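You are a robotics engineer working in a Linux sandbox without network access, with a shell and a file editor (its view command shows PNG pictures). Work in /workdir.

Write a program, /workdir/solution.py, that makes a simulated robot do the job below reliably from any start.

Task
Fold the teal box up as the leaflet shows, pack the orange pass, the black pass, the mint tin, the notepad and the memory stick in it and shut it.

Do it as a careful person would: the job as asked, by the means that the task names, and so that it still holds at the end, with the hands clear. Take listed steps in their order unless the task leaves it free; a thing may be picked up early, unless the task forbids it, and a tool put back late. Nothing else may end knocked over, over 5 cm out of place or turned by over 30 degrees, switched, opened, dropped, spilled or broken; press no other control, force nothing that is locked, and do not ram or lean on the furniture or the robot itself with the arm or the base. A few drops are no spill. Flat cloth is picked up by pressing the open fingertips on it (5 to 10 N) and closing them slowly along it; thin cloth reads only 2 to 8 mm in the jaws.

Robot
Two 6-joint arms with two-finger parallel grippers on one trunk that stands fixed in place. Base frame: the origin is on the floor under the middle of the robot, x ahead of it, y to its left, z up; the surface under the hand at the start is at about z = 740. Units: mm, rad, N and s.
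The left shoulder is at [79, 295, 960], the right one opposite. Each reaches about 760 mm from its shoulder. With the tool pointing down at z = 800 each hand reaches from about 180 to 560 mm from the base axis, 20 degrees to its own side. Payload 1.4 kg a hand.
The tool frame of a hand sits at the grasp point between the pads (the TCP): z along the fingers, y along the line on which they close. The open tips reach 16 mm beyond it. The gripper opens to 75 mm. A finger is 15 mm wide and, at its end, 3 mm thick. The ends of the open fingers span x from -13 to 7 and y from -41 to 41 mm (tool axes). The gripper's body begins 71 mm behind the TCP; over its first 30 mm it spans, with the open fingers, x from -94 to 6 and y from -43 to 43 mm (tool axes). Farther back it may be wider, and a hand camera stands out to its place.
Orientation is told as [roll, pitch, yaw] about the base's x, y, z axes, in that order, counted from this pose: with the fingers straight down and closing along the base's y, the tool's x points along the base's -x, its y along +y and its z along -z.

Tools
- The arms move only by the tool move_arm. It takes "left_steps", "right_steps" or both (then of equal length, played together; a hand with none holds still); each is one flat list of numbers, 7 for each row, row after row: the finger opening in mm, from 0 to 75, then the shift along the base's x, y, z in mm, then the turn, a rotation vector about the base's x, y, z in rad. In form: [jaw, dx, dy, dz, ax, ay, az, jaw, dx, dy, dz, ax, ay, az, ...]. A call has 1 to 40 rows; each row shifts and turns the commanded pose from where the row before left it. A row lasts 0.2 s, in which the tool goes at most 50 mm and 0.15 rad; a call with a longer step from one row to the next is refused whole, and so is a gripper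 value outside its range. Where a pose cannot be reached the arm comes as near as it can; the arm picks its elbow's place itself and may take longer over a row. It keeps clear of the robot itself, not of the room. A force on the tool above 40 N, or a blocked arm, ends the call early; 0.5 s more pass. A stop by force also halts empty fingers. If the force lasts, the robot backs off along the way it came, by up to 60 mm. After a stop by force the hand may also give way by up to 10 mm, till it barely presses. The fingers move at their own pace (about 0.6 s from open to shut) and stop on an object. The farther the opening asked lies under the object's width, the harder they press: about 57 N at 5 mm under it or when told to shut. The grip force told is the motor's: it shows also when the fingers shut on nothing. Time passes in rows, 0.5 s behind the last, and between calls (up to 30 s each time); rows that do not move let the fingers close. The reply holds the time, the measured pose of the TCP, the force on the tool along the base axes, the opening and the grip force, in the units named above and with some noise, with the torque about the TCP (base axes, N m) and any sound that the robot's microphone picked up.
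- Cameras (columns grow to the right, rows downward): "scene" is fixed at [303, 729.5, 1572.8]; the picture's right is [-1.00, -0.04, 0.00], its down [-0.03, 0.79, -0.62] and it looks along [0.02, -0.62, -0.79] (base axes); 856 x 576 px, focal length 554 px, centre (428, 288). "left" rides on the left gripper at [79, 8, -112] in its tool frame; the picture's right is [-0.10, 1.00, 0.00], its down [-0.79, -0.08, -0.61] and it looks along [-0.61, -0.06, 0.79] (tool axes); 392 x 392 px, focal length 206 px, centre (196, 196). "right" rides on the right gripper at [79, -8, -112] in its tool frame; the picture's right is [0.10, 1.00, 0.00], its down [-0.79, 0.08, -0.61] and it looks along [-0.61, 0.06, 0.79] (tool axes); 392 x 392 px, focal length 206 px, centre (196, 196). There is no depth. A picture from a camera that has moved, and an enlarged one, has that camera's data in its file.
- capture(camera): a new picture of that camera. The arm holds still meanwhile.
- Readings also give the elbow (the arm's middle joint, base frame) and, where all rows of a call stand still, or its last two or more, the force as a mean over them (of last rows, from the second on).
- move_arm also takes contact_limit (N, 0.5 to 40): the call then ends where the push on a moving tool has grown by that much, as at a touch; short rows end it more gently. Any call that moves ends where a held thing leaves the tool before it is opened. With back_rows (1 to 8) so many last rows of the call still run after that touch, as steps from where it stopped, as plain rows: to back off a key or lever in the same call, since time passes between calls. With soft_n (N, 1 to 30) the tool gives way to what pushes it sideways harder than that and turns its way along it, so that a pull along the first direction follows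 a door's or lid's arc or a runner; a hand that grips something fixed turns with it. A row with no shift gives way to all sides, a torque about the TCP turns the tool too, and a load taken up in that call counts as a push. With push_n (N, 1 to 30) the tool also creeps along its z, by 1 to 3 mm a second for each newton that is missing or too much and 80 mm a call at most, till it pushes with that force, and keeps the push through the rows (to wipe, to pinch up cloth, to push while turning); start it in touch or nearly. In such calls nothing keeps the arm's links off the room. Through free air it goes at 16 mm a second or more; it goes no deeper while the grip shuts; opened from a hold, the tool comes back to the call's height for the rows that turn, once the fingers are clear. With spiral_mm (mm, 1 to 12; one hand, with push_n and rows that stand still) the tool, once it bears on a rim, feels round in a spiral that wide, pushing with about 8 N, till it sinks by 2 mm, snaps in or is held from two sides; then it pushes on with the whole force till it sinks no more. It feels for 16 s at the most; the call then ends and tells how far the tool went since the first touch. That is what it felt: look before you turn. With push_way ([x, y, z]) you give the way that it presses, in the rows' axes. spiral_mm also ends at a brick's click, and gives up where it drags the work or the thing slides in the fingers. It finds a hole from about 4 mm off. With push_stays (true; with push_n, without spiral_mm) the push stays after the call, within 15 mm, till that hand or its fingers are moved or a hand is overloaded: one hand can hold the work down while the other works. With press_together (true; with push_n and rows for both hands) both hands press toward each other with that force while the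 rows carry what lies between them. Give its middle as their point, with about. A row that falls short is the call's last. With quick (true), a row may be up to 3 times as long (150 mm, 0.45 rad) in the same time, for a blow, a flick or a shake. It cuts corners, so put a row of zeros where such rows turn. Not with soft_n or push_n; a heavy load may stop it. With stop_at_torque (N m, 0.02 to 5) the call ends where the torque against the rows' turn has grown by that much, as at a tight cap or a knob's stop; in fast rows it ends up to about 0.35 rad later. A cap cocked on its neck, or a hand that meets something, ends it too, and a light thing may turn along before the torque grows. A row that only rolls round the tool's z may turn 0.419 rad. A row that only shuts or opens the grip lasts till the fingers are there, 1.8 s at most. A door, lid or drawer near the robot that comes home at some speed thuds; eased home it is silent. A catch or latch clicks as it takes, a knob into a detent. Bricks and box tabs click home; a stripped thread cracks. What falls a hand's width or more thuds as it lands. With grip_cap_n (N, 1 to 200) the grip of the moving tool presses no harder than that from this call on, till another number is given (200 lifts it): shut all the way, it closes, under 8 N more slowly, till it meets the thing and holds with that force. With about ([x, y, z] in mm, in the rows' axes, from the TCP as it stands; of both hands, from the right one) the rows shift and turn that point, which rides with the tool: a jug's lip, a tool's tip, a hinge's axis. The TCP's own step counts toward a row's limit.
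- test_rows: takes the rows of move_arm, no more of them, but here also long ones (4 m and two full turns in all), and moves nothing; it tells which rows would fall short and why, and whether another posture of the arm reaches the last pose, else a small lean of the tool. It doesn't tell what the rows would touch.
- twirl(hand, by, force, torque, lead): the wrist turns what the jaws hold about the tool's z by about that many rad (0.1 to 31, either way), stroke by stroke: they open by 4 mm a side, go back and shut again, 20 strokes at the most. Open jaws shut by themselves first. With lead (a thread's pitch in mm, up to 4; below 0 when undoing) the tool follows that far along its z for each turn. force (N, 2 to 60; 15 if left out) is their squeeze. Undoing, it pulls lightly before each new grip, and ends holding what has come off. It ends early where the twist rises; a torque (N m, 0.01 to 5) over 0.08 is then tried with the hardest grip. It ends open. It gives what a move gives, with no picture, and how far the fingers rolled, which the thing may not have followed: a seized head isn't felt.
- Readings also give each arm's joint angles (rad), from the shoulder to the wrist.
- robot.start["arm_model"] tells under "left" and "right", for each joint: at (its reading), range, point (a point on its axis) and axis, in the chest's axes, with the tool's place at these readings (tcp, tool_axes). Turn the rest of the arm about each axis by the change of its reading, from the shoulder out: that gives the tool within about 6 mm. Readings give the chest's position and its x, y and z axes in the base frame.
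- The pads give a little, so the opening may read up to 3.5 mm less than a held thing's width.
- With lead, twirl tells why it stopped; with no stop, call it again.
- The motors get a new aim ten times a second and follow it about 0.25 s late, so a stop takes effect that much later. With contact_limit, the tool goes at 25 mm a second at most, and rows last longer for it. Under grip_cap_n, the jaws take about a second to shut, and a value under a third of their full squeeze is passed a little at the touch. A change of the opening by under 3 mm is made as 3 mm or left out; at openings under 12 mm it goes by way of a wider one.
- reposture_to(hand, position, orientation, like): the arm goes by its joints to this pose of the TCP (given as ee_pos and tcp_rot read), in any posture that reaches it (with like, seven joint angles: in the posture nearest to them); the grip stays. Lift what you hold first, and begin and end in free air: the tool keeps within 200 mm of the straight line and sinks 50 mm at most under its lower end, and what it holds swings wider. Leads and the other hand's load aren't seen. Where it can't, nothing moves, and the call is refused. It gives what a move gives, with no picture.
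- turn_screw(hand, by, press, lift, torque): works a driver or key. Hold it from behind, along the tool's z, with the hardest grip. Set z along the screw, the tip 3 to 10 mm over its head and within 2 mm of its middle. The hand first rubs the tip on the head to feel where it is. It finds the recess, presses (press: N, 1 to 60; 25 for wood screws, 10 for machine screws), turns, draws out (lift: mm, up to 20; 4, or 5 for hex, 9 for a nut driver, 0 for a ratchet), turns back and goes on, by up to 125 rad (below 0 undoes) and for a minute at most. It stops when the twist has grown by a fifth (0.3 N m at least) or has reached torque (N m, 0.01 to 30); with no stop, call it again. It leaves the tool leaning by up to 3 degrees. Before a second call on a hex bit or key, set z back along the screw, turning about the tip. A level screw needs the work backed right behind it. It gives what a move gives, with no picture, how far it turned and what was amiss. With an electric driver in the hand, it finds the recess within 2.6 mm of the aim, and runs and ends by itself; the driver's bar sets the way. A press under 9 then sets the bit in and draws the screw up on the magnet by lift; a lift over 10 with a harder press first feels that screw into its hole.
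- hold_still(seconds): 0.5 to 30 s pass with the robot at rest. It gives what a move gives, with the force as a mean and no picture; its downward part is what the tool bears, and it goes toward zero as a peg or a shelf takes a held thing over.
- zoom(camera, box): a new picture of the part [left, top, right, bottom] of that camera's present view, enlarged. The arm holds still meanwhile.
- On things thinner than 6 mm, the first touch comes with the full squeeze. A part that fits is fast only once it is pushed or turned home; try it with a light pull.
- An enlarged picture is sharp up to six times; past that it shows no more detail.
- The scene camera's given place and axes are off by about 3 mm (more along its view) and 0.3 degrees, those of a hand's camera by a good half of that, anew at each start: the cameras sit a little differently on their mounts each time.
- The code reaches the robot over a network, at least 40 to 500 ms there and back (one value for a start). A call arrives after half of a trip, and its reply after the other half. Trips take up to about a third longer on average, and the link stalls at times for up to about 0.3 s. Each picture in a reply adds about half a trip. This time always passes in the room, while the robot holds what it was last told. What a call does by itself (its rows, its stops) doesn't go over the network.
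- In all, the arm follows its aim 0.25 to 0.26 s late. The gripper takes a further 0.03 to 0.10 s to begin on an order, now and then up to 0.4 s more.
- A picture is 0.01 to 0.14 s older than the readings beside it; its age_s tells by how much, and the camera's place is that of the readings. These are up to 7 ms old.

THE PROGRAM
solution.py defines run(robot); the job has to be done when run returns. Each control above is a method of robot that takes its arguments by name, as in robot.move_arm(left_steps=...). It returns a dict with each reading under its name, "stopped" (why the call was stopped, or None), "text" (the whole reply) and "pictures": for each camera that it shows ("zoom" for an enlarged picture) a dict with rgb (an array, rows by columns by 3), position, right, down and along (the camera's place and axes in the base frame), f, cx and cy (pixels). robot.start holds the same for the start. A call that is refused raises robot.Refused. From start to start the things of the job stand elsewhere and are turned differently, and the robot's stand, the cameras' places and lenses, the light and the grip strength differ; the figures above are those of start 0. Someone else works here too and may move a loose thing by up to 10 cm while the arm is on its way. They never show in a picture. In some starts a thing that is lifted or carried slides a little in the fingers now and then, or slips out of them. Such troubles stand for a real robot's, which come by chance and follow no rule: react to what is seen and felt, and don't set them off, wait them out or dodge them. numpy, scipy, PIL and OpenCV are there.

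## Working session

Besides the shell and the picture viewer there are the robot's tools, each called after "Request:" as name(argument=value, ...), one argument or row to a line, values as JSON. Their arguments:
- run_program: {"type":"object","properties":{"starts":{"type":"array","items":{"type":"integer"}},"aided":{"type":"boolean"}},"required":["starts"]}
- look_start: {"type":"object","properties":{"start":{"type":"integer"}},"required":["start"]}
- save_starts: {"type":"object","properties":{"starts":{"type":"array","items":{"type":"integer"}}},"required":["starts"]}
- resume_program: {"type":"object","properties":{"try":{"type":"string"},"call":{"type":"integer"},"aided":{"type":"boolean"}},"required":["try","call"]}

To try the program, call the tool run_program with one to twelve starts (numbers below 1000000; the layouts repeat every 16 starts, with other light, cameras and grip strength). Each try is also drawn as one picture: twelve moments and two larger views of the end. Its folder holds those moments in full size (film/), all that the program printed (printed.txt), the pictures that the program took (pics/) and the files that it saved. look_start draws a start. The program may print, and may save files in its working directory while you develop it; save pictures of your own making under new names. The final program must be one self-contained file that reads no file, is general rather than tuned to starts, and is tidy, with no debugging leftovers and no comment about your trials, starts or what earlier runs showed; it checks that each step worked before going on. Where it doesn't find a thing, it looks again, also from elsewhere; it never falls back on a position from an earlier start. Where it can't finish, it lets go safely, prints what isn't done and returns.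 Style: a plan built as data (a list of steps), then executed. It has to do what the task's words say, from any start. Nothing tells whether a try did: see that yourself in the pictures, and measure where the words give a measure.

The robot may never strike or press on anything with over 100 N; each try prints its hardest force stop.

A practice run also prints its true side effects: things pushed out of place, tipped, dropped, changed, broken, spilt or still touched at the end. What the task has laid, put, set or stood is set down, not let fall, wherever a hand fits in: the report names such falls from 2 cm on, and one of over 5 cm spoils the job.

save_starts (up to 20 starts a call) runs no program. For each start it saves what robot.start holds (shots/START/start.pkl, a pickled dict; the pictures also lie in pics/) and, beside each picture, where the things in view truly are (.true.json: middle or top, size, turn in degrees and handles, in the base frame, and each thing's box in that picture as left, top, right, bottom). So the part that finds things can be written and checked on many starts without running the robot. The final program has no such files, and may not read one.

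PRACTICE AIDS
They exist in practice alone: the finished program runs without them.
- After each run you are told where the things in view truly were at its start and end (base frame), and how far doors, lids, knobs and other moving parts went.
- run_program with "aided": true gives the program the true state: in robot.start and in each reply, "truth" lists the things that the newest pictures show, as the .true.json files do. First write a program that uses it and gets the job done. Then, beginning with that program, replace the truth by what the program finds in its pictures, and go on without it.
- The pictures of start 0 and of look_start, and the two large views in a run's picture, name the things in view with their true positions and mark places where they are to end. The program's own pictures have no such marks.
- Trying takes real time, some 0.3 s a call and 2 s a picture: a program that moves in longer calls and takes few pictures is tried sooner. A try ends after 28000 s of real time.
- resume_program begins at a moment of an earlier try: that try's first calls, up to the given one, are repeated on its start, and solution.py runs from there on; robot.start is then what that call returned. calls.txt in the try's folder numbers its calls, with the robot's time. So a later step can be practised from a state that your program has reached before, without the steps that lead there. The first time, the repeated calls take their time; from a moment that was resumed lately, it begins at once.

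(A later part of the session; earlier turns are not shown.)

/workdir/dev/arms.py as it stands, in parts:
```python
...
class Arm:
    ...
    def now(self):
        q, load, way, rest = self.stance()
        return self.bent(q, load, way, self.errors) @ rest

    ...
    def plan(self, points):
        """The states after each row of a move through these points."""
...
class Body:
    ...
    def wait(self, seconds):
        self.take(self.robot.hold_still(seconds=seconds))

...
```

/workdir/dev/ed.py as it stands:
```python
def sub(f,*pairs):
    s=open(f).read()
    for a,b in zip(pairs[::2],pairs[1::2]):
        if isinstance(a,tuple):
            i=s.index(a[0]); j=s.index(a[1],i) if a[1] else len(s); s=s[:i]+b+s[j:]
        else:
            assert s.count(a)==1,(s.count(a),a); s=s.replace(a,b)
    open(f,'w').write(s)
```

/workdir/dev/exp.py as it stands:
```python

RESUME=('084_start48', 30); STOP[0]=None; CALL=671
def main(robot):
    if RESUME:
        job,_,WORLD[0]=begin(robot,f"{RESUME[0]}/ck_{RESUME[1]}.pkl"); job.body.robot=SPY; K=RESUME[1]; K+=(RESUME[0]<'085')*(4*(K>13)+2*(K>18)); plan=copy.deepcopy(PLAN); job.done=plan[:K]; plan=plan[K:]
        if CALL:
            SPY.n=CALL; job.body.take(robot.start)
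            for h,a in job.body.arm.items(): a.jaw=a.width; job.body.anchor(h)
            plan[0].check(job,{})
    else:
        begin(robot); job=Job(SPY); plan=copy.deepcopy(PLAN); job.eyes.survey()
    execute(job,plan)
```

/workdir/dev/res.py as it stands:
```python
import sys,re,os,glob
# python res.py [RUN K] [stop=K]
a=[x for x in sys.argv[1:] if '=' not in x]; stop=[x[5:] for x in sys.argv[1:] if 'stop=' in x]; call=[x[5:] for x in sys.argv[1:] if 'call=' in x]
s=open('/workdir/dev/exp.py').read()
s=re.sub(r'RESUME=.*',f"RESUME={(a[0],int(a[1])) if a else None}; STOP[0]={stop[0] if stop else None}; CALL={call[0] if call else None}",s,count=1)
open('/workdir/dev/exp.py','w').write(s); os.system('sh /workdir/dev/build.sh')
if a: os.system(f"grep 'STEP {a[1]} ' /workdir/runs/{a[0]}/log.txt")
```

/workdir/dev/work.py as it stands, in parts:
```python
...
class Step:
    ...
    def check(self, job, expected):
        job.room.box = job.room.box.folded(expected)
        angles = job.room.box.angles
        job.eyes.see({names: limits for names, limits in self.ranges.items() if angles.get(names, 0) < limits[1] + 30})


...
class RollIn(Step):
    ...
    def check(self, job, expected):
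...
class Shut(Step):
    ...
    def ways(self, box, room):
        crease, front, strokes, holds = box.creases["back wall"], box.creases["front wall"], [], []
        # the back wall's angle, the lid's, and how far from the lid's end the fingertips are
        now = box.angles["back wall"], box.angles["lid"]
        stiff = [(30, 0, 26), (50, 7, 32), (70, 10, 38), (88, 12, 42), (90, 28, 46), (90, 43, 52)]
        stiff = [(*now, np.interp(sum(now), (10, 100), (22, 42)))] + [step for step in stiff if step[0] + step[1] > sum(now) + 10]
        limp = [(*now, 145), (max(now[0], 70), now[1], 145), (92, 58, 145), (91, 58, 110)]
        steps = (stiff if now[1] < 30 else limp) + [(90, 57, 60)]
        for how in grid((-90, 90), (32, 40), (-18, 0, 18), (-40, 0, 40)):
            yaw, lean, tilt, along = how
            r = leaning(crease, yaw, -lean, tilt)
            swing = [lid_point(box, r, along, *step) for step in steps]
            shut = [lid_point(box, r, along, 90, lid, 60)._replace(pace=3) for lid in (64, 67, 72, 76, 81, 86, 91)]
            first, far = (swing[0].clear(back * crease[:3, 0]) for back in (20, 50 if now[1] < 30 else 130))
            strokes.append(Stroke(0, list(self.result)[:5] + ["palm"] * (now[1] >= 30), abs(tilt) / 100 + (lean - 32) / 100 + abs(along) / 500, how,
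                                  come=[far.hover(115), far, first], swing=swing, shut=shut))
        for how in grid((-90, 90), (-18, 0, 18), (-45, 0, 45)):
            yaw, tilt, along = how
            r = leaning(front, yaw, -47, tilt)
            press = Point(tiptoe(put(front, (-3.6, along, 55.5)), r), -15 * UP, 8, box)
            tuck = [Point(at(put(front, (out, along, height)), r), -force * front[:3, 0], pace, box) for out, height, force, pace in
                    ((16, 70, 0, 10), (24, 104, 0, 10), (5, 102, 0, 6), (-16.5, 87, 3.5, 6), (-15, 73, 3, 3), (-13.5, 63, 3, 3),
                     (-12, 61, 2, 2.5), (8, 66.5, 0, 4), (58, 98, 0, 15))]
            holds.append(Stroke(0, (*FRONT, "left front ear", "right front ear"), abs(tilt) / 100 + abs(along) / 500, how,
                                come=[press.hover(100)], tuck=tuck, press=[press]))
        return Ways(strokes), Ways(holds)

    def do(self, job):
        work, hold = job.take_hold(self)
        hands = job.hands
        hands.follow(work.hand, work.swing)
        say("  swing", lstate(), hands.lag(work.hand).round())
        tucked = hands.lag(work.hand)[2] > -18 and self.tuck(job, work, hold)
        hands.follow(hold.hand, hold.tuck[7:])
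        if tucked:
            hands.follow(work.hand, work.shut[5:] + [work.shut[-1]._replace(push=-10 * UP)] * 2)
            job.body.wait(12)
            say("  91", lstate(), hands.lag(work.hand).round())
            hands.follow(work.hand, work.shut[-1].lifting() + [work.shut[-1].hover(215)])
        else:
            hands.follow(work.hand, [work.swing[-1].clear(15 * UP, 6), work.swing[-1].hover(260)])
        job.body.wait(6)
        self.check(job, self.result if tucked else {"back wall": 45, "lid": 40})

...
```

Request:
resume_program(
  try="084_start48",
  call=671,
  aided=true,
)

```text
start 48: the program ran to its end; ended at 1349 s after 10 calls; force stops 0; side effects: none; picture: runs/087_start48/film.png
truly, at the start (base frame, mm): teal box middle [365.0, -128.0, 741.0], turned -2.0 degrees; orange pass middle [271.0, -389.0, 748.0], turned -129.0 degrees; teal box inside top [365.0, -126.0, 743.0], turned -2.0 degrees; black pass middle [449.0, -418.0, 748.0], turned 164.0 degrees; mint tin middle [298.0, 353.0, 749.0], turned -4.0 degrees; notepad middle [403.0, 476.0, 749.0], turned -64.0 degrees; memory stick middle [384.0, 349.0, 749.0], turned 103.0 degrees; teal box lid middle [374.0, 104.0, 741.0], turned to 0.0 degrees (shut 90.0, open 0.0); teal box left lid wing middle [252.0, 112.0, 741.0], turned to 0.0 degrees (shut 90.0, open 0.0); teal box left side middle [232.0, -122.0, 741.0], turned to 0.0 degrees (shut 90.0, open 0.0); teal box back wall middle [370.0, -9.0, 741.0], turned to -0.0 degrees (shut 90.0, open 0.0); teal box left back ear middle [237.0, -5.0, 741.0], turned to 0.0 degrees (shut 90.0, open 0.0); teal box lid flap middle [379.0, 212.0, 741.0], turned to 0.0 degrees (shut 90.0, open 0.0); teal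 box front wall middle [360.0, -246.0, 741.0], turned to -0.0 degrees (shut 90.0, open 0.0); teal box left front ear middle [227.0, -239.0, 741.0], turned to -0.0 degrees (shut 90.0, open 0.0); teal box wall top middle [358.0, -276.0, 741.0], turned to -0.0 degrees (shut 90.0, open 0.0)
truly, at the end (base frame, mm): teal box middle [357.0, -59.0, 741.0], turned 0.0 degrees; orange pass middle [303.0, -84.0, 751.0], turned -177.0 degrees; teal box inside top [357.0, -57.0, 743.0], turned 0.0 degrees; black pass middle [414.0, -85.0, 751.0], turned -180.0 degrees; mint tin middle [319.0, -1.0, 752.0], turned 180.0 degrees; notepad middle [394.0, -3.0, 752.0], turned -180.0 degrees; memory stick middle [356.0, -67.0, 752.0], turned 91.0 degrees; teal box lid flap middle [358.0, 145.0, 941.0], turned to 64.0 degrees (shut 90.0, open 0.0); teal box lid middle [358.0, 118.0, 847.0], turned to 29.3 degrees (shut 90.0, open 0.0); teal box left lid wing middle [256.0, 101.0, 860.0], turned to 90.3 degrees (shut 90.0, open 0.0); teal box right lid wing middle [458.0, 101.0, 860.0], turned to 93.8 degrees (shut 90.0, open 0.0); teal box back wall middle [358.0, 55.0, 756.0], turned to 32.9 degrees (shut 90.0, open 0.0); teal box left back ear middle [280.0, 29.0, 768.0], turned to 92.0 degrees (shut 90.0, open 0.0); teal box right back ear middle [435.0, 28.0, 768.0], turned to 92.6 degrees (shut 90.0, open 0.0); teal box left side middle [251.0, -58.0, 768.0], turned to 89.2 degrees (shut 90.0, open 0.0); teal box right side middle [464.0, -59.0, 768.0], turned to 89.2 degrees (shut 90.0, open 0.0)
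truly, parts that move: teal box lid turns from 90 (shut) to 0 (open) degrees: 0 at the start, -1.8 to 78.2 on the way, 29.3 at the end; teal box left lid wing turns from 90 (shut) to 0 (open) degrees: 0 at the start, 0 to 90.3 on the way, 90.3 at the end; teal box left side turns from 90 (shut) to 0 (open) degrees: 0 at the start, 0 to 89.2 on the way, 89.2 at the end; teal box back wall turns from 90 (shut) to 0 (open) degrees: -0 at the start, -0 to 90.5 on the way, 32.9 at the end; teal box left back ear turns from 90 (shut) to 0 (open) degrees: 0 at the start, 0 to 92.6 on the way, 92 at the end; teal box lid flap turns from 90 (shut) to 0 (open) degrees: 0 at the start, 0 to 94.3 on the way, 64 at the end; teal box front wall turns from 90 (shut) to 0 (open) degrees: -0 at the start, -0 to 90.5 on the way, 89.5 at the end; teal box left front ear turns from 90 (shut) to 0 (open) degrees: -0 at the start, -0 to 89.6 on the way, 89.6 at the end
EXC
```

```bash
cd /workdir/dev; cat ../runs/087_start48/log.txt; cat ../runs/086_start48/log.txt; grep -A25 'STEP 30' ../runs/084_start48/log.txt | head -30
```

```text
[676]  see lrs 214/303 366,-55,0 e4,1,0 l3,0,0 r1,-1,1 B85~1 B48~2 Lid38~3(40)
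[678]  see lrsl 278/451 366,-55,0 e3,1,0 l3,0,1 r1,-2,1 l2,1,1 B64~1(66) B43~3(34)! Lid21~3(32)! Fl82~3(77)
[681]  see lrslr 308/544 366,-55,0 e3,0,0 l1,1,3 r1,-2,1 l2,1,2 r1,-2,-1 B64~1(62) B42~2(33)! Lid23~2(29) Rb98~1(93) Rw100~2(94) Fl76~2(64)!
[681] STEP 36 Shut lid t 1349 cpu 5
  File "solution.py", line 1648, in approach
    strokes = self.settle(step)
  File "solution.py", line 1570, in settle
    tasks.append(coming.ways(box, self.room))
                 ~~~~~~~~~~~^^^^^^^^^^^^^^^^
  File "solution.py", line 2127, in ways
    strokes.append(Stroke(0, list(self.result)[:5] + ["palm"] * (now[1] >= 30), abs(tilt) / 100 + (lean - 32) / 100 + abs(along) / 500, how,
                                                     ~~~~~~~~~^~~~~~~~~~~~~~~~
TypeError: can't multiply sequence by non-int of type 'numpy.bool'
[681] END cpu 4 clock None
[650] STEP 36 Shut lid t 1288 cpu 1
[650]  settle [1.0] l(-90, 32, 0, 0) r(90, 0, 0) 
[655]  see lrs 339/547 366,-65,0 e5,-2,0 l1,5,-2 r1,0,-1
[659]   swing [357.0, -67.0] t0 B90 Lid60 Lw90 Rw94 Fl78 T88 [-1.  4. -3.]
[662]  see lrs 113/162 368,-64,0 e6,0,0 l0,2,1 r0,-3,-3 Lid60~1(60)
[664]   tuck [357.0, -67.0] t0 B90 Lid64 Lw90 Rw94 Fl78 T88 [-0.  3. -1.] [1. 1. 2.]
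[665]   tuck [357.0, -67.0] t0 B89 Lid70 Lw90 Rw94 Fl101 T88 [0. 1. 3.] [ 2. -1.  0.]
[666]   tuck [357.0, -66.0] t0 B87 Lid77 Lw90 Rw94 Fl100 T88 [ 0. -1.  4.] [ 2. -1.  1.]
[667]   tuck [357.0, -65.0] t0 Lid80 Lw90 Rw94 Fl97 T88 [ 0. -2.  4.] [ 2. -2.  0.]
[668]   tuck [357.0, -64.0] t0 Lid85 Lw90 Rw94 Fl92 T88 [-0. -2.  4.] [ 3. -1.  3.]
[671]   91 [357.0, -64.0] t0 Lid93 Lw90 Rw94 Fl88 T88 [0. 1. 4.]
[676]  see lrs 248/292 367,-60,0 e6,1,0 l3,0,2 r2,-3,2 B180~0(181) B88~1(88) Lid92~1(92)
[678]  see lrsl 320/399 367,-60,0 e5,1,0 l2,0,2 r2,-3,2 l3,1,3 B180~2(181) B88~1(88) Lid92~2(92)
[680] END cpu 5 clock 1362.5
[650] STEP 30 Shut lid t 1288 cpu 92
[650]  settle [1.0] l(-90, 32, 0, 0) r(90, 0, 0) 
[655]  see lrs 331/538 367,-65,0 e5,-2,0 l1,6,-2 r1,-1,-1
[659]   swing [357.0, -67.0] t0 Lid60 Lw90 Rw94 Fl78 T88 [ 0.  3. -2.]
[661]   67 [357.0, -67.0] t0 Lid70 Lw90 Rw94 Fl78 T88 [0. 0. 1.]
[662]   in [357.0, -58.0] t0 Lid76 Lw90 Rw94 Fl90 T88 [-0.  0.  1.] [ 2. -5. -2.]
[663]   tuck [357.0, -57.0] t0 Lid78 Lw90 Rw94 Fl90 T88 [-0. -1. -2.] [ 3. -5. -0.]
[664]   tuck [357.0, -57.0] t0 Lid74 Lw90 Rw94 Fl94 T88 [-1.  0. -9.] [ 3. -4. -1.]
[665]   tuck [357.0, -59.0] t0 Lid74 Lw90 Rw94 Fl94 T88 [ -1.  -0. -16.] [ 4. -3.  2.]
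[671]  see lrs 210/307 366,-55,0 e4,1,0 l3,0,0 r2,-2,1 B85~1 B48~2 Lid37~3(40)
[673]  see lrsl 265/395 366,-55,0 e4,1,0 l2,1,1 r3,-1,1 l0,-3,1 B86~1 B45~2 Lid41~2(57)! Fl78~1(95)!
[676]  see lrslr 350/627 367,-56,0 e0,-1,2 l1,2,4 r3,0,0 l1,-1,-2 r0,-2,-1 B86~0(74)! B39~1(35) Lid47~1(39)! Lw80~1(90)!
[676]  settle [-1.0] 
[676] TROUBLE the arms have no room
[684]  see rs 285/373 368,-55,-2 e1,0,0 r-1,0,2 B75~0(74) B36~1(35) Lid39~1(39)
[687]  see rsl 402/551 368,-56,-2 e1,0,0 r-1,0,2 l0,0,2 B74~0(74) B37~1(35) Lid38~1(39)
[687]  settle [-1.0] 
[687] TROUBLE the arms have no room
[695]  see ls 206/331 371,-55,-1 e4,0,1 l0,1,1 B74~0(74) B34~1(35) Lid40~1(39)
[695]  settle [-1.0] 
[695] TROUBLE the arms have no room
[703]  see ls 231/358 371,-55,-1 e4,1,1 l0,0,0 B75~0(74) B33~1(35) Lid42~1(39)
  File "solution.py", line 2258, in run
    main(robot)
    ~~~~^^^^^^^
  File "solution.py", line 2310, in main
```

```bash
cd /workdir/dev; python - <<'E'
from ed import sub
sub('work.py','''        steps = (stiff if now[1] < 30 else limp) + [(90, 57, 60)]
''','''        steps, behind, palm = (stiff, 50, []) if now[1] < 12 else (limp, 130, ["palm"])
''','''for step in steps]
            shut =''','''for step in steps + [(90, 57, 60)]]
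            shut =''','''(20, 50 if now[1] < 30 else 130))''','''(20, behind))''','''["palm"] * (now[1] >= 30)''','palm',
'''        job.body.wait(6)
        self.check(job, self.result if tucked else {"back wall": 45, "lid": 40})''','''        job.body.wait(6 if tucked else 25)
        self.check(job, self.result if tucked else {"back wall": 35, "lid": 30})''')
sub('exp.py','''            plan[0].check(job,{})''','''            job.body.wait(20); plan[0].check(job,{})''')
E
python res.py 084_start48 30 call=671; grep -n '\] \* (\|\] \* bool\|) \* \[' *.py | grep -v "^exp\|^harness" | head -30
```

```text
[650] STEP 30 Shut lid t 1288 cpu 92
arms.py:159:            before = {hand: [arm.state()] * (count + 1) for hand, arm in self.arm.items()}
eyes.py:71:        n = unit(tangent[:, ::-1] * (1, -1))
eyes.py:101:    return found, px[found] + n[found] * (steps[k + 3] - 0.25 + 0.5 * share)[:, None]
eyes.py:113:    return found, px[found] + n[found] * (steps[k[found]] + middle)[:, None]
eyes.py:166:            last, best = best, better(varied(best[1], side * step * way) for way in np.eye(3, 17) * [[1], [1], [0.3]] for side in (-1, 1))
look.py:151:            views += [view] * bool(view)
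moves.py:113:        line = pose(arm.errors[6:9]) @ arm.chain.forward(ends[0] + t[:, None] * (ends[1] - ends[0]))[0]
survey.py:86:            options += [goal] * bool(room.score(*balls(arm, goal, 75)) > 0.9)
work.py:53:                options += [(1 - cost, cost, frame)] * ("leaflet" not in near)
work.py:164:                room.things[name] = pose(gap(top.pose, end.pose)[:3] * (1, 1, 0)) @ frame
work.py:270:            bend += [fingers.over(44, 125), fingers.over(44, self.peak)] * (self.peak > 120)
```

Request:
resume_program(
  try="084_start48",
  call=671,
  aided=true,
)

```text
start 48: the program ran to its end; ended at 1452 s after 49 calls; force stops 0; side effects: none; picture: runs/088_start48/film.png
truly, at the start (base frame, mm): teal box middle [365.0, -128.0, 741.0], turned -2.0 degrees; orange pass middle [271.0, -389.0, 748.0], turned -129.0 degrees; teal box inside top [365.0, -126.0, 743.0], turned -2.0 degrees; black pass middle [449.0, -418.0, 748.0], turned 164.0 degrees; mint tin middle [298.0, 353.0, 749.0], turned -4.0 degrees; notepad middle [403.0, 476.0, 749.0], turned -64.0 degrees; memory stick middle [384.0, 349.0, 749.0], turned 103.0 degrees; teal box lid middle [374.0, 104.0, 741.0], turned to 0.0 degrees (shut 90.0, open 0.0); teal box left lid wing middle [252.0, 112.0, 741.0], turned to 0.0 degrees (shut 90.0, open 0.0); teal box left side middle [232.0, -122.0, 741.0], turned to 0.0 degrees (shut 90.0, open 0.0); teal box back wall middle [370.0, -9.0, 741.0], turned to -0.0 degrees (shut 90.0, open 0.0); teal box left back ear middle [237.0, -5.0, 741.0], turned to 0.0 degrees (shut 90.0, open 0.0); teal box lid flap middle [379.0, 212.0, 741.0], turned to 0.0 degrees (shut 90.0, open 0.0); teal box front wall middle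 [360.0, -246.0, 741.0], turned to -0.0 degrees (shut 90.0, open 0.0); teal box left front ear middle [227.0, -239.0, 741.0], turned to -0.0 degrees (shut 90.0, open 0.0); teal box wall top middle [358.0, -276.0, 741.0], turned to -0.0 degrees (shut 90.0, open 0.0)
truly, at the end (base frame, mm): teal box middle [357.0, -50.0, 741.0], turned 0.0 degrees; green lanyard head middle [300.0, -789.0, 795.0], turned -90.0 degrees; teal box wall top middle [358.0, -139.0, 795.0], turned to 88.4 degrees (shut 90.0, open 0.0); teal box left front ear middle [280.0, -139.0, 768.0], turned to 89.6 degrees (shut 90.0, open 0.0); teal box front wall middle [358.0, -142.0, 768.0], turned to 89.5 degrees (shut 90.0, open 0.0); teal box inner wall middle [358.0, -135.0, 769.0], turned to 90.8 degrees (shut 90.0, open 0.0); teal box lid flap middle [358.0, -131.0, 770.0], turned to 86.9 degrees (shut 90.0, open 0.0); pass sleeve middle [200.0, -861.0, 784.0], turned -90.0 degrees
truly, parts that move: teal box lid turns from 90 (shut) to 0 (open) degrees: 0 at the start, 0 to 93.2 on the way, 92.9 at the end; teal box left lid wing turns from 90 (shut) to 0 (open) degrees: 0 at the start, 0 to 90.3 on the way, 90.3 at the end; teal box left side turns from 90 (shut) to 0 (open) degrees: 0 at the start, 0 to 89.6 on the way, 89.6 at the end; teal box back wall turns from 90 (shut) to 0 (open) degrees: -0 at the start, -0 to 89.1 on the way, 87.8 at the end; teal box left back ear turns from 90 (shut) to 0 (open) degrees: 0 at the start, 0 to 92 on the way, 90.8 at the end; teal box lid flap turns from 90 (shut) to 0 (open) degrees: 0 at the start, 0 to 98.6 on the way, 86.9 at the end; teal box front wall turns from 90 (shut) to 0 (open) degrees: -0 at the start, -0 to 90.5 on the way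, 89.5 at the end; teal box left front ear turns from 90 (shut) to 0 (open) degrees: -0 at the start, -0 to 90.1 on the way, 89.6 at the end
```

```bash
cd /workdir/dev; cat ../runs/088_start48/log.txt
```

```text
[677]  see lrs 207/307 366,-55,0 e4,0,0 l3,0,0 r2,-1,1 B86~1 B48~2 Lid38~3(40)
[679]  see lrsl 277/452 366,-55,0 e3,0,0 l3,0,0 r1,-2,1 l2,0,1 B64~1(66) B44~3(34)! Lid20~3(32)! Fl82~3(76)
[682]  see lrslr 328/556 366,-54,0 e4,1,0 l3,1,1 r1,-1,2 l2,2,2 r-1,-5,1 B64~1(62) B43~2(33)! Lid21~3(29) Rw100~2(94) Fl77~2(66)!
[682] STEP 36 Shut lid t 1369 cpu 5
[682]  settle [1.0] l(-90, 32, 0, 0) r(90, 0, 0) 
[682] route -0.47
[687]  see lrs 251/508 366,-53,1 e4,3,1 l-1,2,5 r1,0,2 Lid20~0(29)!
[689]  see lrsr 421/688 364,-54,0 e2,2,0 l1,0,4 r0,-1,2 r-6,3,1 Lid20~0(29)!
[689]  settle [1.0] l(-90, 32, 0, 0) r(90, 0, 0) 
[694]  see lrs 306/505 363,-55,0 e1,1,0 l-1,0,3 r-1,-1,1 Lid20~0(29)!
[697]   swing [357.0, -59.0] t0 B88 Lid62 Lw90 Rw94 Fl66 T88 [ 1. -3.  3.]
[700]  see lrs 111/186 369,-54,0 e7,1,0 l0,2,1 r0,-4,-3 Lid60~0(62)
[702]   tuck [357.0, -59.0] t0 B89 Lid65 Lw90 Rw94 Fl69 T88 [-0. -1.  0.] [ 1. -0. -0.]
[703]   tuck [357.0, -53.0] t0 B86 Lid73 Lw90 Rw94 Fl99 T88 [-1. -2. -0.] [ 2. -5. -2.]
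[704]   tuck [357.0, -51.0] t0 B86 Lid78 Lw90 Rw94 Fl94 T88 [ 0. -2.  3.] [ 2. -3. -0.]
[705]   tuck [357.0, -50.0] t0 B87 Lid82 Lw90 Rw94 Fl93 T88 [-0. -2.  2.] [ 3. -4. -0.]
[706]   tuck [357.0, -50.0] t0 B88 Lid84 Lw90 Rw94 Fl92 T88 [-0. -2.  0.] [ 3. -4. -0.]
[709]   91 [357.0, -50.0] t0 Lid93 Lw90 Rw94 Fl87 T88 [1. 0. 1.]
[714]  see lrs 222/270 368,-46,0 e5,2,0 l3,1,2 r2,-3,2 B180~2 B88~1 Lid92~2(93)
[716]  see lrsl 310/394 367,-46,0 e5,1,0 l3,0,1 r2,-3,1 l3,1,3 B179~5(181) B88~1(88) Lid90~5(93)
[718]  see lrsll 393/528 367,-46,0 e4,1,0 l4,0,-1 r2,-2,1 l3,1,3 l0,-1,1 B180~4(181) B91~0(88) Lid89~4(93)
[720] END cpu 12 clock 1451.8
```

View /workdir/runs/088_start48/film.png

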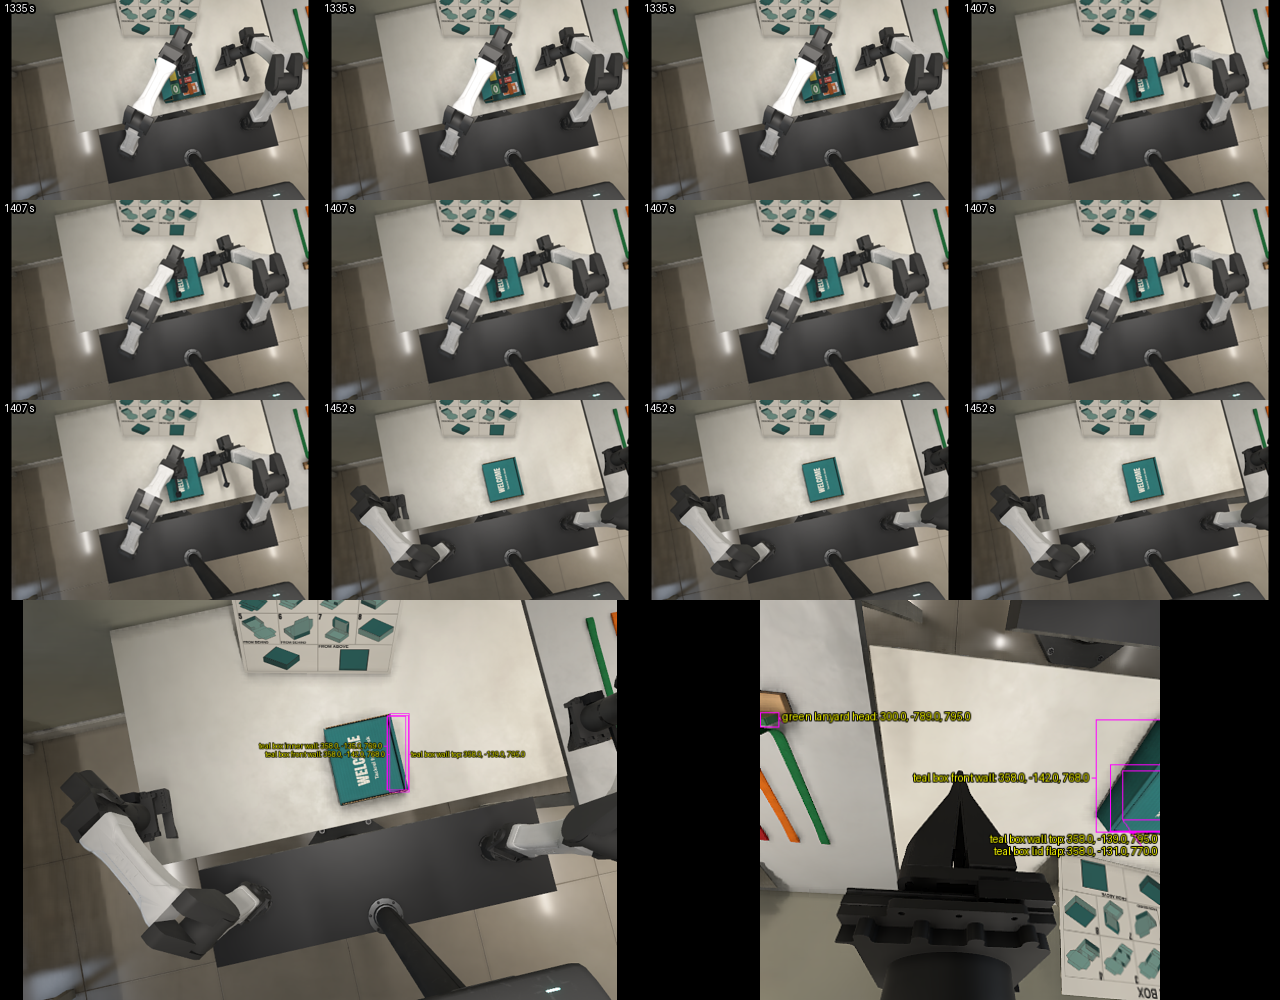

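```bash
cd /workdir/dev; cat eyes.py
```

```text
# ---------------------------------------------------------------- seeing the box in any state

def edge_marks(spacing=6.0):
    """Points on the panels' edges: the panel, the point and the outward normal in its axes, and whether the edge is cut."""
    flat, marks = Box(np.eye(4)), []
    for k, (name, (parent, _, _, outline)) in enumerate(PANELS.items()):
        children = [j for j, panel in enumerate(PANELS.values()) if panel[0] == name]
        corners = np.c_[outline, np.zeros(len(outline))]
        for a, b in zip(corners, np.roll(corners, -1, 0)):
            length, out = np.linalg.norm(b - a), np.cross(UP, unit(b - a))
            for p in a + np.outer(np.linspace(4, length - 4, int(length / spacing)), unit(b - a)):
                shared = (flat.distances(put(flat.poses[name], p))[children] < 0.1).any()
                on_tab = name == "inner wall" and p[0] > 50 and 38 < abs(p[1]) < 79
                if length > 8 and not shared and not on_tab:
                    marks.append((k, p, out, parent is None or p[0] > 0.01))
    return [np.array(column) for column in zip(*marks)]


def lineage(name):
    return [name] + lineage(PANELS[name][0]) if name else []


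MARK_PANEL, MARK_POINT, MARK_OUT, MARK_CUT = edge_marks()
CARRIES = np.array([[crease in lineage(name) for crease in NAMES[1:]] for name in NAMES])


def placed_marks(box):
    """The edge marks and their outward normals in the room."""
    r = box.stack[MARK_PANEL, :3, :3]
    return np.einsum("njk,nk->nj", r, MARK_POINT) + box.stack[MARK_PANEL, :3, 3], np.einsum("njk,nk->nj", r, MARK_OUT)


def silhouette(box, view, camera, scale=1, some=True):
    mask = np.zeros(view.teal[::scale, ::scale].shape, np.uint8)
    corners = put(inv(camera), box.corners())
    px = (view.project(corners, np.eye(4)) * 16 / scale).astype(np.int32)
    for polygon in px[(corners[..., 2].min(1) > 5) & some]:
        cv2.fillConvexPoly(mask, cv2.convexHull(polygon), 1, shift=4)
    return mask


def in_sight(box, points, own, eye):
    """Whether the eye sees each point past all panels but its own."""
    local = box.local(np.r_[points, [eye]])
    start, way = local[:-1], local[-1] - local[:-1]
    t = -start[..., 2] / np.where(np.abs(way[..., 2]) < 1e-6, 1e-6, way[..., 2])
    hit = start[..., :2] + t[..., None] * way[..., :2]
    blocked = (t > 0) & (t < 1) & ((hit > BOUNDS[:, 0, :2]) & (hit < BOUNDS[:, 1, :2])).all(-1)
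    blocked[np.arange(len(points)), own] = False
    return ~blocked.any(1)


class Edges:
    """The box's edge marks as one camera sees them."""

    def __init__(self, box, view, camera):
        self.box, self.view, self.camera = box, view, camera
        self.points, self.out = placed_marks(box)
        self.normal = box.stack[MARK_PANEL, :3, 2]
        self.ray = unit(camera[:3, 3] - self.points)
        self.px = view.project(self.points, camera)
        self.seen = view.inside(self.px, 5) & (sample(view.hidden, self.px) < 0.1)
        rims = np.flatnonzero(self.seen & MARK_CUT & (self.points[:, 2] > TABLE + 9) & (dot(self.out, self.ray) > 0.45))
        self.rims = rims[in_sight(box, self.points[rims], MARK_PANEL[rims], camera[:3, 3])]

    def match(self, reach):
        """Finds the outline and the brown rims near where they should be: marks, points, pixels, normals, marks looked for."""
        view, along = self.view, np.cross(self.normal, self.out)
        tangent = view.project(self.points + along, self.camera) - self.px
        n = unit(tangent[:, ::-1] * (1, -1))
        across = unit(np.cross(along, self.ray))
        size = dot(view.project(self.points + across, self.camera) - self.px, n)
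        mask = silhouette(self.box, view, self.camera)
        behind, before = (sample(mask, self.px + side * n * (3 + 2 * np.abs(size))[:, None]) for side in (-1, 1))
        side = np.where(behind > before, 1, -1)
        n, across = n * side[:, None], across * (side * np.sign(size))[:, None]
        outline = np.flatnonzero(self.seen & (np.abs(behind - before) > 0.9) & (~MARK_CUT | (dot(across, self.out) > 0.1))
                                 & (sample(mask, self.px + n * (1.5 + 1.2 * np.abs(size))[:, None]) < 0.5))
        rims = self.rims[(behind * before)[self.rims] > 0.9]
        face = np.where(MARK_CUT[:, None], self.normal * np.sign(dot(self.normal, self.ray))[:, None], across)
        reach = round(max(2.5, reach * np.median(np.r_[np.abs(size[outline]), 1])))
        i, ends = teal_ends(view, self.px[outline] + n[outline] * np.abs(size[outline, None]), n[outline], reach)
        j, lines = brown_lines(view, self.px[rims], n[rims], tangent[rims], reach)
        marks = np.r_[outline[i], rims[j]]
        points = np.r_[(self.points + face * CARD / 2)[outline[i]], self.points[rims[j]]]
        return marks, points, np.r_[ends, lines], n[marks], np.r_[outline, rims]


def teal_ends(view, px, n, reach):
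    """Where the teal gives way to something lighter along each normal: which were found, and their pixels."""
    steps = np.arange(-reach - 4, reach + 4.01, 0.5)
    lines = px[:, None] + steps[:, None] * n[:, None]
    tint, teal, warmth, shown = (sliding_window_view(values, 17, 1) for values in (
        sample(view.tint, lines), sample(view.teal, lines) > 0.5, sample(view.warmth, lines), view.inside(lines) & (sample(view.hidden, lines) < 0.5)))
    ends = teal[..., 3:9].all(-1) & ~teal[..., 9:].any(-1) & shown.all(-1) & (warmth[..., 12:].mean(-1) > 0.36)
    found = np.flatnonzero(ends.any(1))
    k = np.where(ends, np.abs(steps[8:-8]), np.inf)[found].argmin(1)
    high, low = tint[found, k, 1:5].mean(1, keepdims=True), tint[found, k, 14:].mean(1, keepdims=True).clip(0)
    share = np.clip((tint[found, k, 3:14] - low) / np.maximum(high - low, 1), 0, 1).sum(1)
    return found, px[found] + n[found] * (steps[k + 3] - 0.25 + 0.5 * share)[:, None]


def brown_lines(view, px, n, tangent, reach):
    """Where a brown line on teal crosses each normal: which were found, and their pixels."""
    steps = np.arange(-reach - 3, reach + 3.01, 0.5)
    lines = px[:, None] + steps[:, None] * n[:, None]
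    ridge = sliding_window_view(np.mean([sample(view.ridge, lines + mm * tangent[:, None]) for mm in (-3, -1, 1, 3)], 0), 13, 1)
    k = (ridge[..., 3:10].mean(-1) * (1 - 0.3 * np.abs(steps[6:-6]) / reach)).argmax(1)
    ridge = ridge[np.arange(len(k)), k]
    found = np.flatnonzero((ridge[:, 4:9].max(1) > 0.08) & (k > 0) & (k < len(steps) - 13))
    middle = (ridge[found] ** 2 @ np.arange(13) / 2) / (ridge[found] ** 2).sum(1)
    return found, px[found] + n[found] * (steps[k[found]] + middle)[:, None]


def prepare(view, arms, box):
    """Marks in a picture where the arms may be, and what speaks for and against the box."""
    for centres in arms:
        local = put(inv(view.pose), centres)
        for part in PARTS:
            part = [k for k in part if local[k, 2] > 20]
            if part:
                cloud = local[part, None] + (RADII[part] + 4 + local[part, 2] / 80)[:, None, None] * SPIKES
                cv2.fillConvexPoly(view.hidden, cv2.convexHull(view.project(cloud.reshape(-1, 3), np.eye(4)).astype(np.int32)), 1)
    kernel = cv2.getStructuringElement(cv2.MORPH_ELLIPSE, (11, 11))
    solid = cv2.morphologyEx(view.teal, cv2.MORPH_CLOSE, kernel)
    view.ridge = cv2.morphologyEx(view.warmth, cv2.MORPH_TOPHAT, kernel) * solid
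    for slot in put(box.frame, SLOTS) if box.angles["front wall"] < 75 else ():
        if in_sight(box, slot, 0, view.pose[:3, 3]).any() and put(inv(view.pose), slot)[:, 2].min() > 20:
            cv2.fillConvexPoly(view.ridge, cv2.convexHull(view.project(slot).astype(np.int32)), 0)
    view.near_ridge = cv2.GaussianBlur(cv2.dilate(np.clip(view.ridge / 0.12 - 0.4, 0, 1), np.ones((5, 5))), (0, 0), 2)
    view.vote = (solid - (1 - solid) * (1 - view.hidden) * np.clip(view.red / 50 - 0.4, 0, 1))[::2, ::2].copy()


SLOTS = [grid((side * 35, side * 82), (-91, -79), [CARD]) for side in (-1, 1)]
SPIKES = unit(np.array([p for p in grid(*[(-1, 0, 1)] * 3) if any(p)], float))
_F = len(FINGER_BALLS)
PARTS = [range(_F), range(_F, FINGERS), range(FINGERS, FINGERS + 12), range(FINGERS + 12, FINGERS + 16), range(FINGERS + 16, FINGERS + 20),
         range(FINGERS + 20, FINGERS + 22), range(FINGERS + 21, FINGERS + 28)]


def likeness(box, views):
    """How well a state of the box explains the pictures (about mm2 of card)."""
    total = 0.0
    for view in views:
        edges = Edges(box, view, view.pose)
        total += (view.vote * silhouette(box, view, view.pose, 2)).sum() * view.grain
        total += 40 * (sample(view.near_ridge, edges.px[edges.rims]) - 0.3).sum()
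    return total


def varied(box, change):
    """The box with its place, its yaw and its angles changed (mm and degrees)."""
    frame = flat_pose(*(box.frame[:2, 3] + change[:2]), yaw_of(box.frame) + np.radians(change[2]))
    return Box(frame, {name: box.angles[name] + d for name, d in zip(NAMES[1:], change[3:])})


def search(box, views, ranges):
    """The state near a given one that looks most like the pictures, trying some angles over their whole ranges."""
    for view in views:
        view.grain = (2 * np.linalg.norm(view.pose[:3, 3] - box.frame[:3, 3]) / view.f) ** 2
    best = (likeness(box, views), box)
    better = lambda states: max([best] + [(likeness(state, views), state) for state in states], key=score_of)
    for step in (10, 4, 2):
        for _ in range(20):
            last, best = best, better(varied(best[1], side * step * way) for way in np.eye(3, 17) * [[1], [1], [0.3]] for side in (-1, 1))
            if best is last:
                break
        for names, (low, high) in ranges.items():
            names = np.atleast_1d(names)
            best = better(best[1].folded(dict.fromkeys(names, angle / len(names))) for angle in np.arange(low, high + 1, 3 + step / 2))
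    return best[1]


def correction(view, errors):
    return pose(errors[:3]) @ turn(view.pivot, errors[3:], 1)


def fit(start, expected, spread, views):
    """Fits the box, and small errors of the cameras, to the edges. Returns the box, its covariance, the cameras' corrections, and the marks sought and found."""
    loose = np.concatenate([spread, *[view.spread for view in views]])
    x = np.zeros(len(loose))
    x[:17] = np.r_[start.frame[:2, 3] - expected.frame[:2, 3], np.degrees(wrap(yaw_of(start.frame) - yaw_of(expected.frame))),
                   [start.angles[name] - expected.angles[name] for name in NAMES[1:]]]
    for reach in (12, 8, 5, 4, 3):
        box = varied(expected, x[:17])
        creases = np.array([box.creases[name] for name in NAMES[1:]])
        rows, offs, found, sought = [], [], [], []
        for k, view in enumerate(views):
            own = slice(17 + 6 * k, 23 + 6 * k)
            camera = correction(view, x[own]) @ view.pose
            marks, points, px, n, wanted = Edges(box, view, camera).match(reach)
            local = put(inv(camera), points)
            pull = np.c_[n, -dot(n, local[:, :2]) / local[:, 2]] * view.f / local[:, 2:] @ camera[:3, :3].T
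            row = np.zeros((len(marks), len(x)))
            row[:, :3] = np.c_[pull[:, :2], np.radians(np.cross(points - box.frame[:3, 3], pull)[:, 2])]
            row[:, 3:17] = np.radians(dot(np.cross(points[:, None] - creases[:, :3, 3], creases[:, :3, 1]), pull[:, None])) * CARRIES[MARK_PANEL[marks]]
            row[:, own] = -np.c_[pull, np.cross(points - view.pivot, pull)]
            noise = np.hypot(0.5, 0.5 * view.f / local[:, 2])
            rows.append(row / noise[:, None])
            offs.append(dot(px - view.project(points, camera), n) / noise)
            found.append(marks)
            sought.append(wanted)
        rows, offs, found, sought = map(np.concatenate, (rows, offs, found, sought))
        step = np.zeros(len(x))
        for _ in range(4):
            weights = 0.25 / (1 + ((offs - rows @ step) / (reach - 1)) ** 2) ** 2
            covariance = np.linalg.inv(rows.T * weights @ rows + np.diag(loose ** -2.0))
            step = covariance @ (rows.T @ (weights * offs) - x / loose ** 2)
        x += step
    good = np.abs(offs - rows @ step) < 2
    count = lambda marks: np.bincount(MARK_PANEL[marks], minlength=len(NAMES))
    corrections = [correction(view, errors) for view, errors in zip(views, x[17:].reshape(-1, 6))]
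    return varied(expected, x[:17]), covariance[:17, :17], corrections, count(sought), count(found[good])
```

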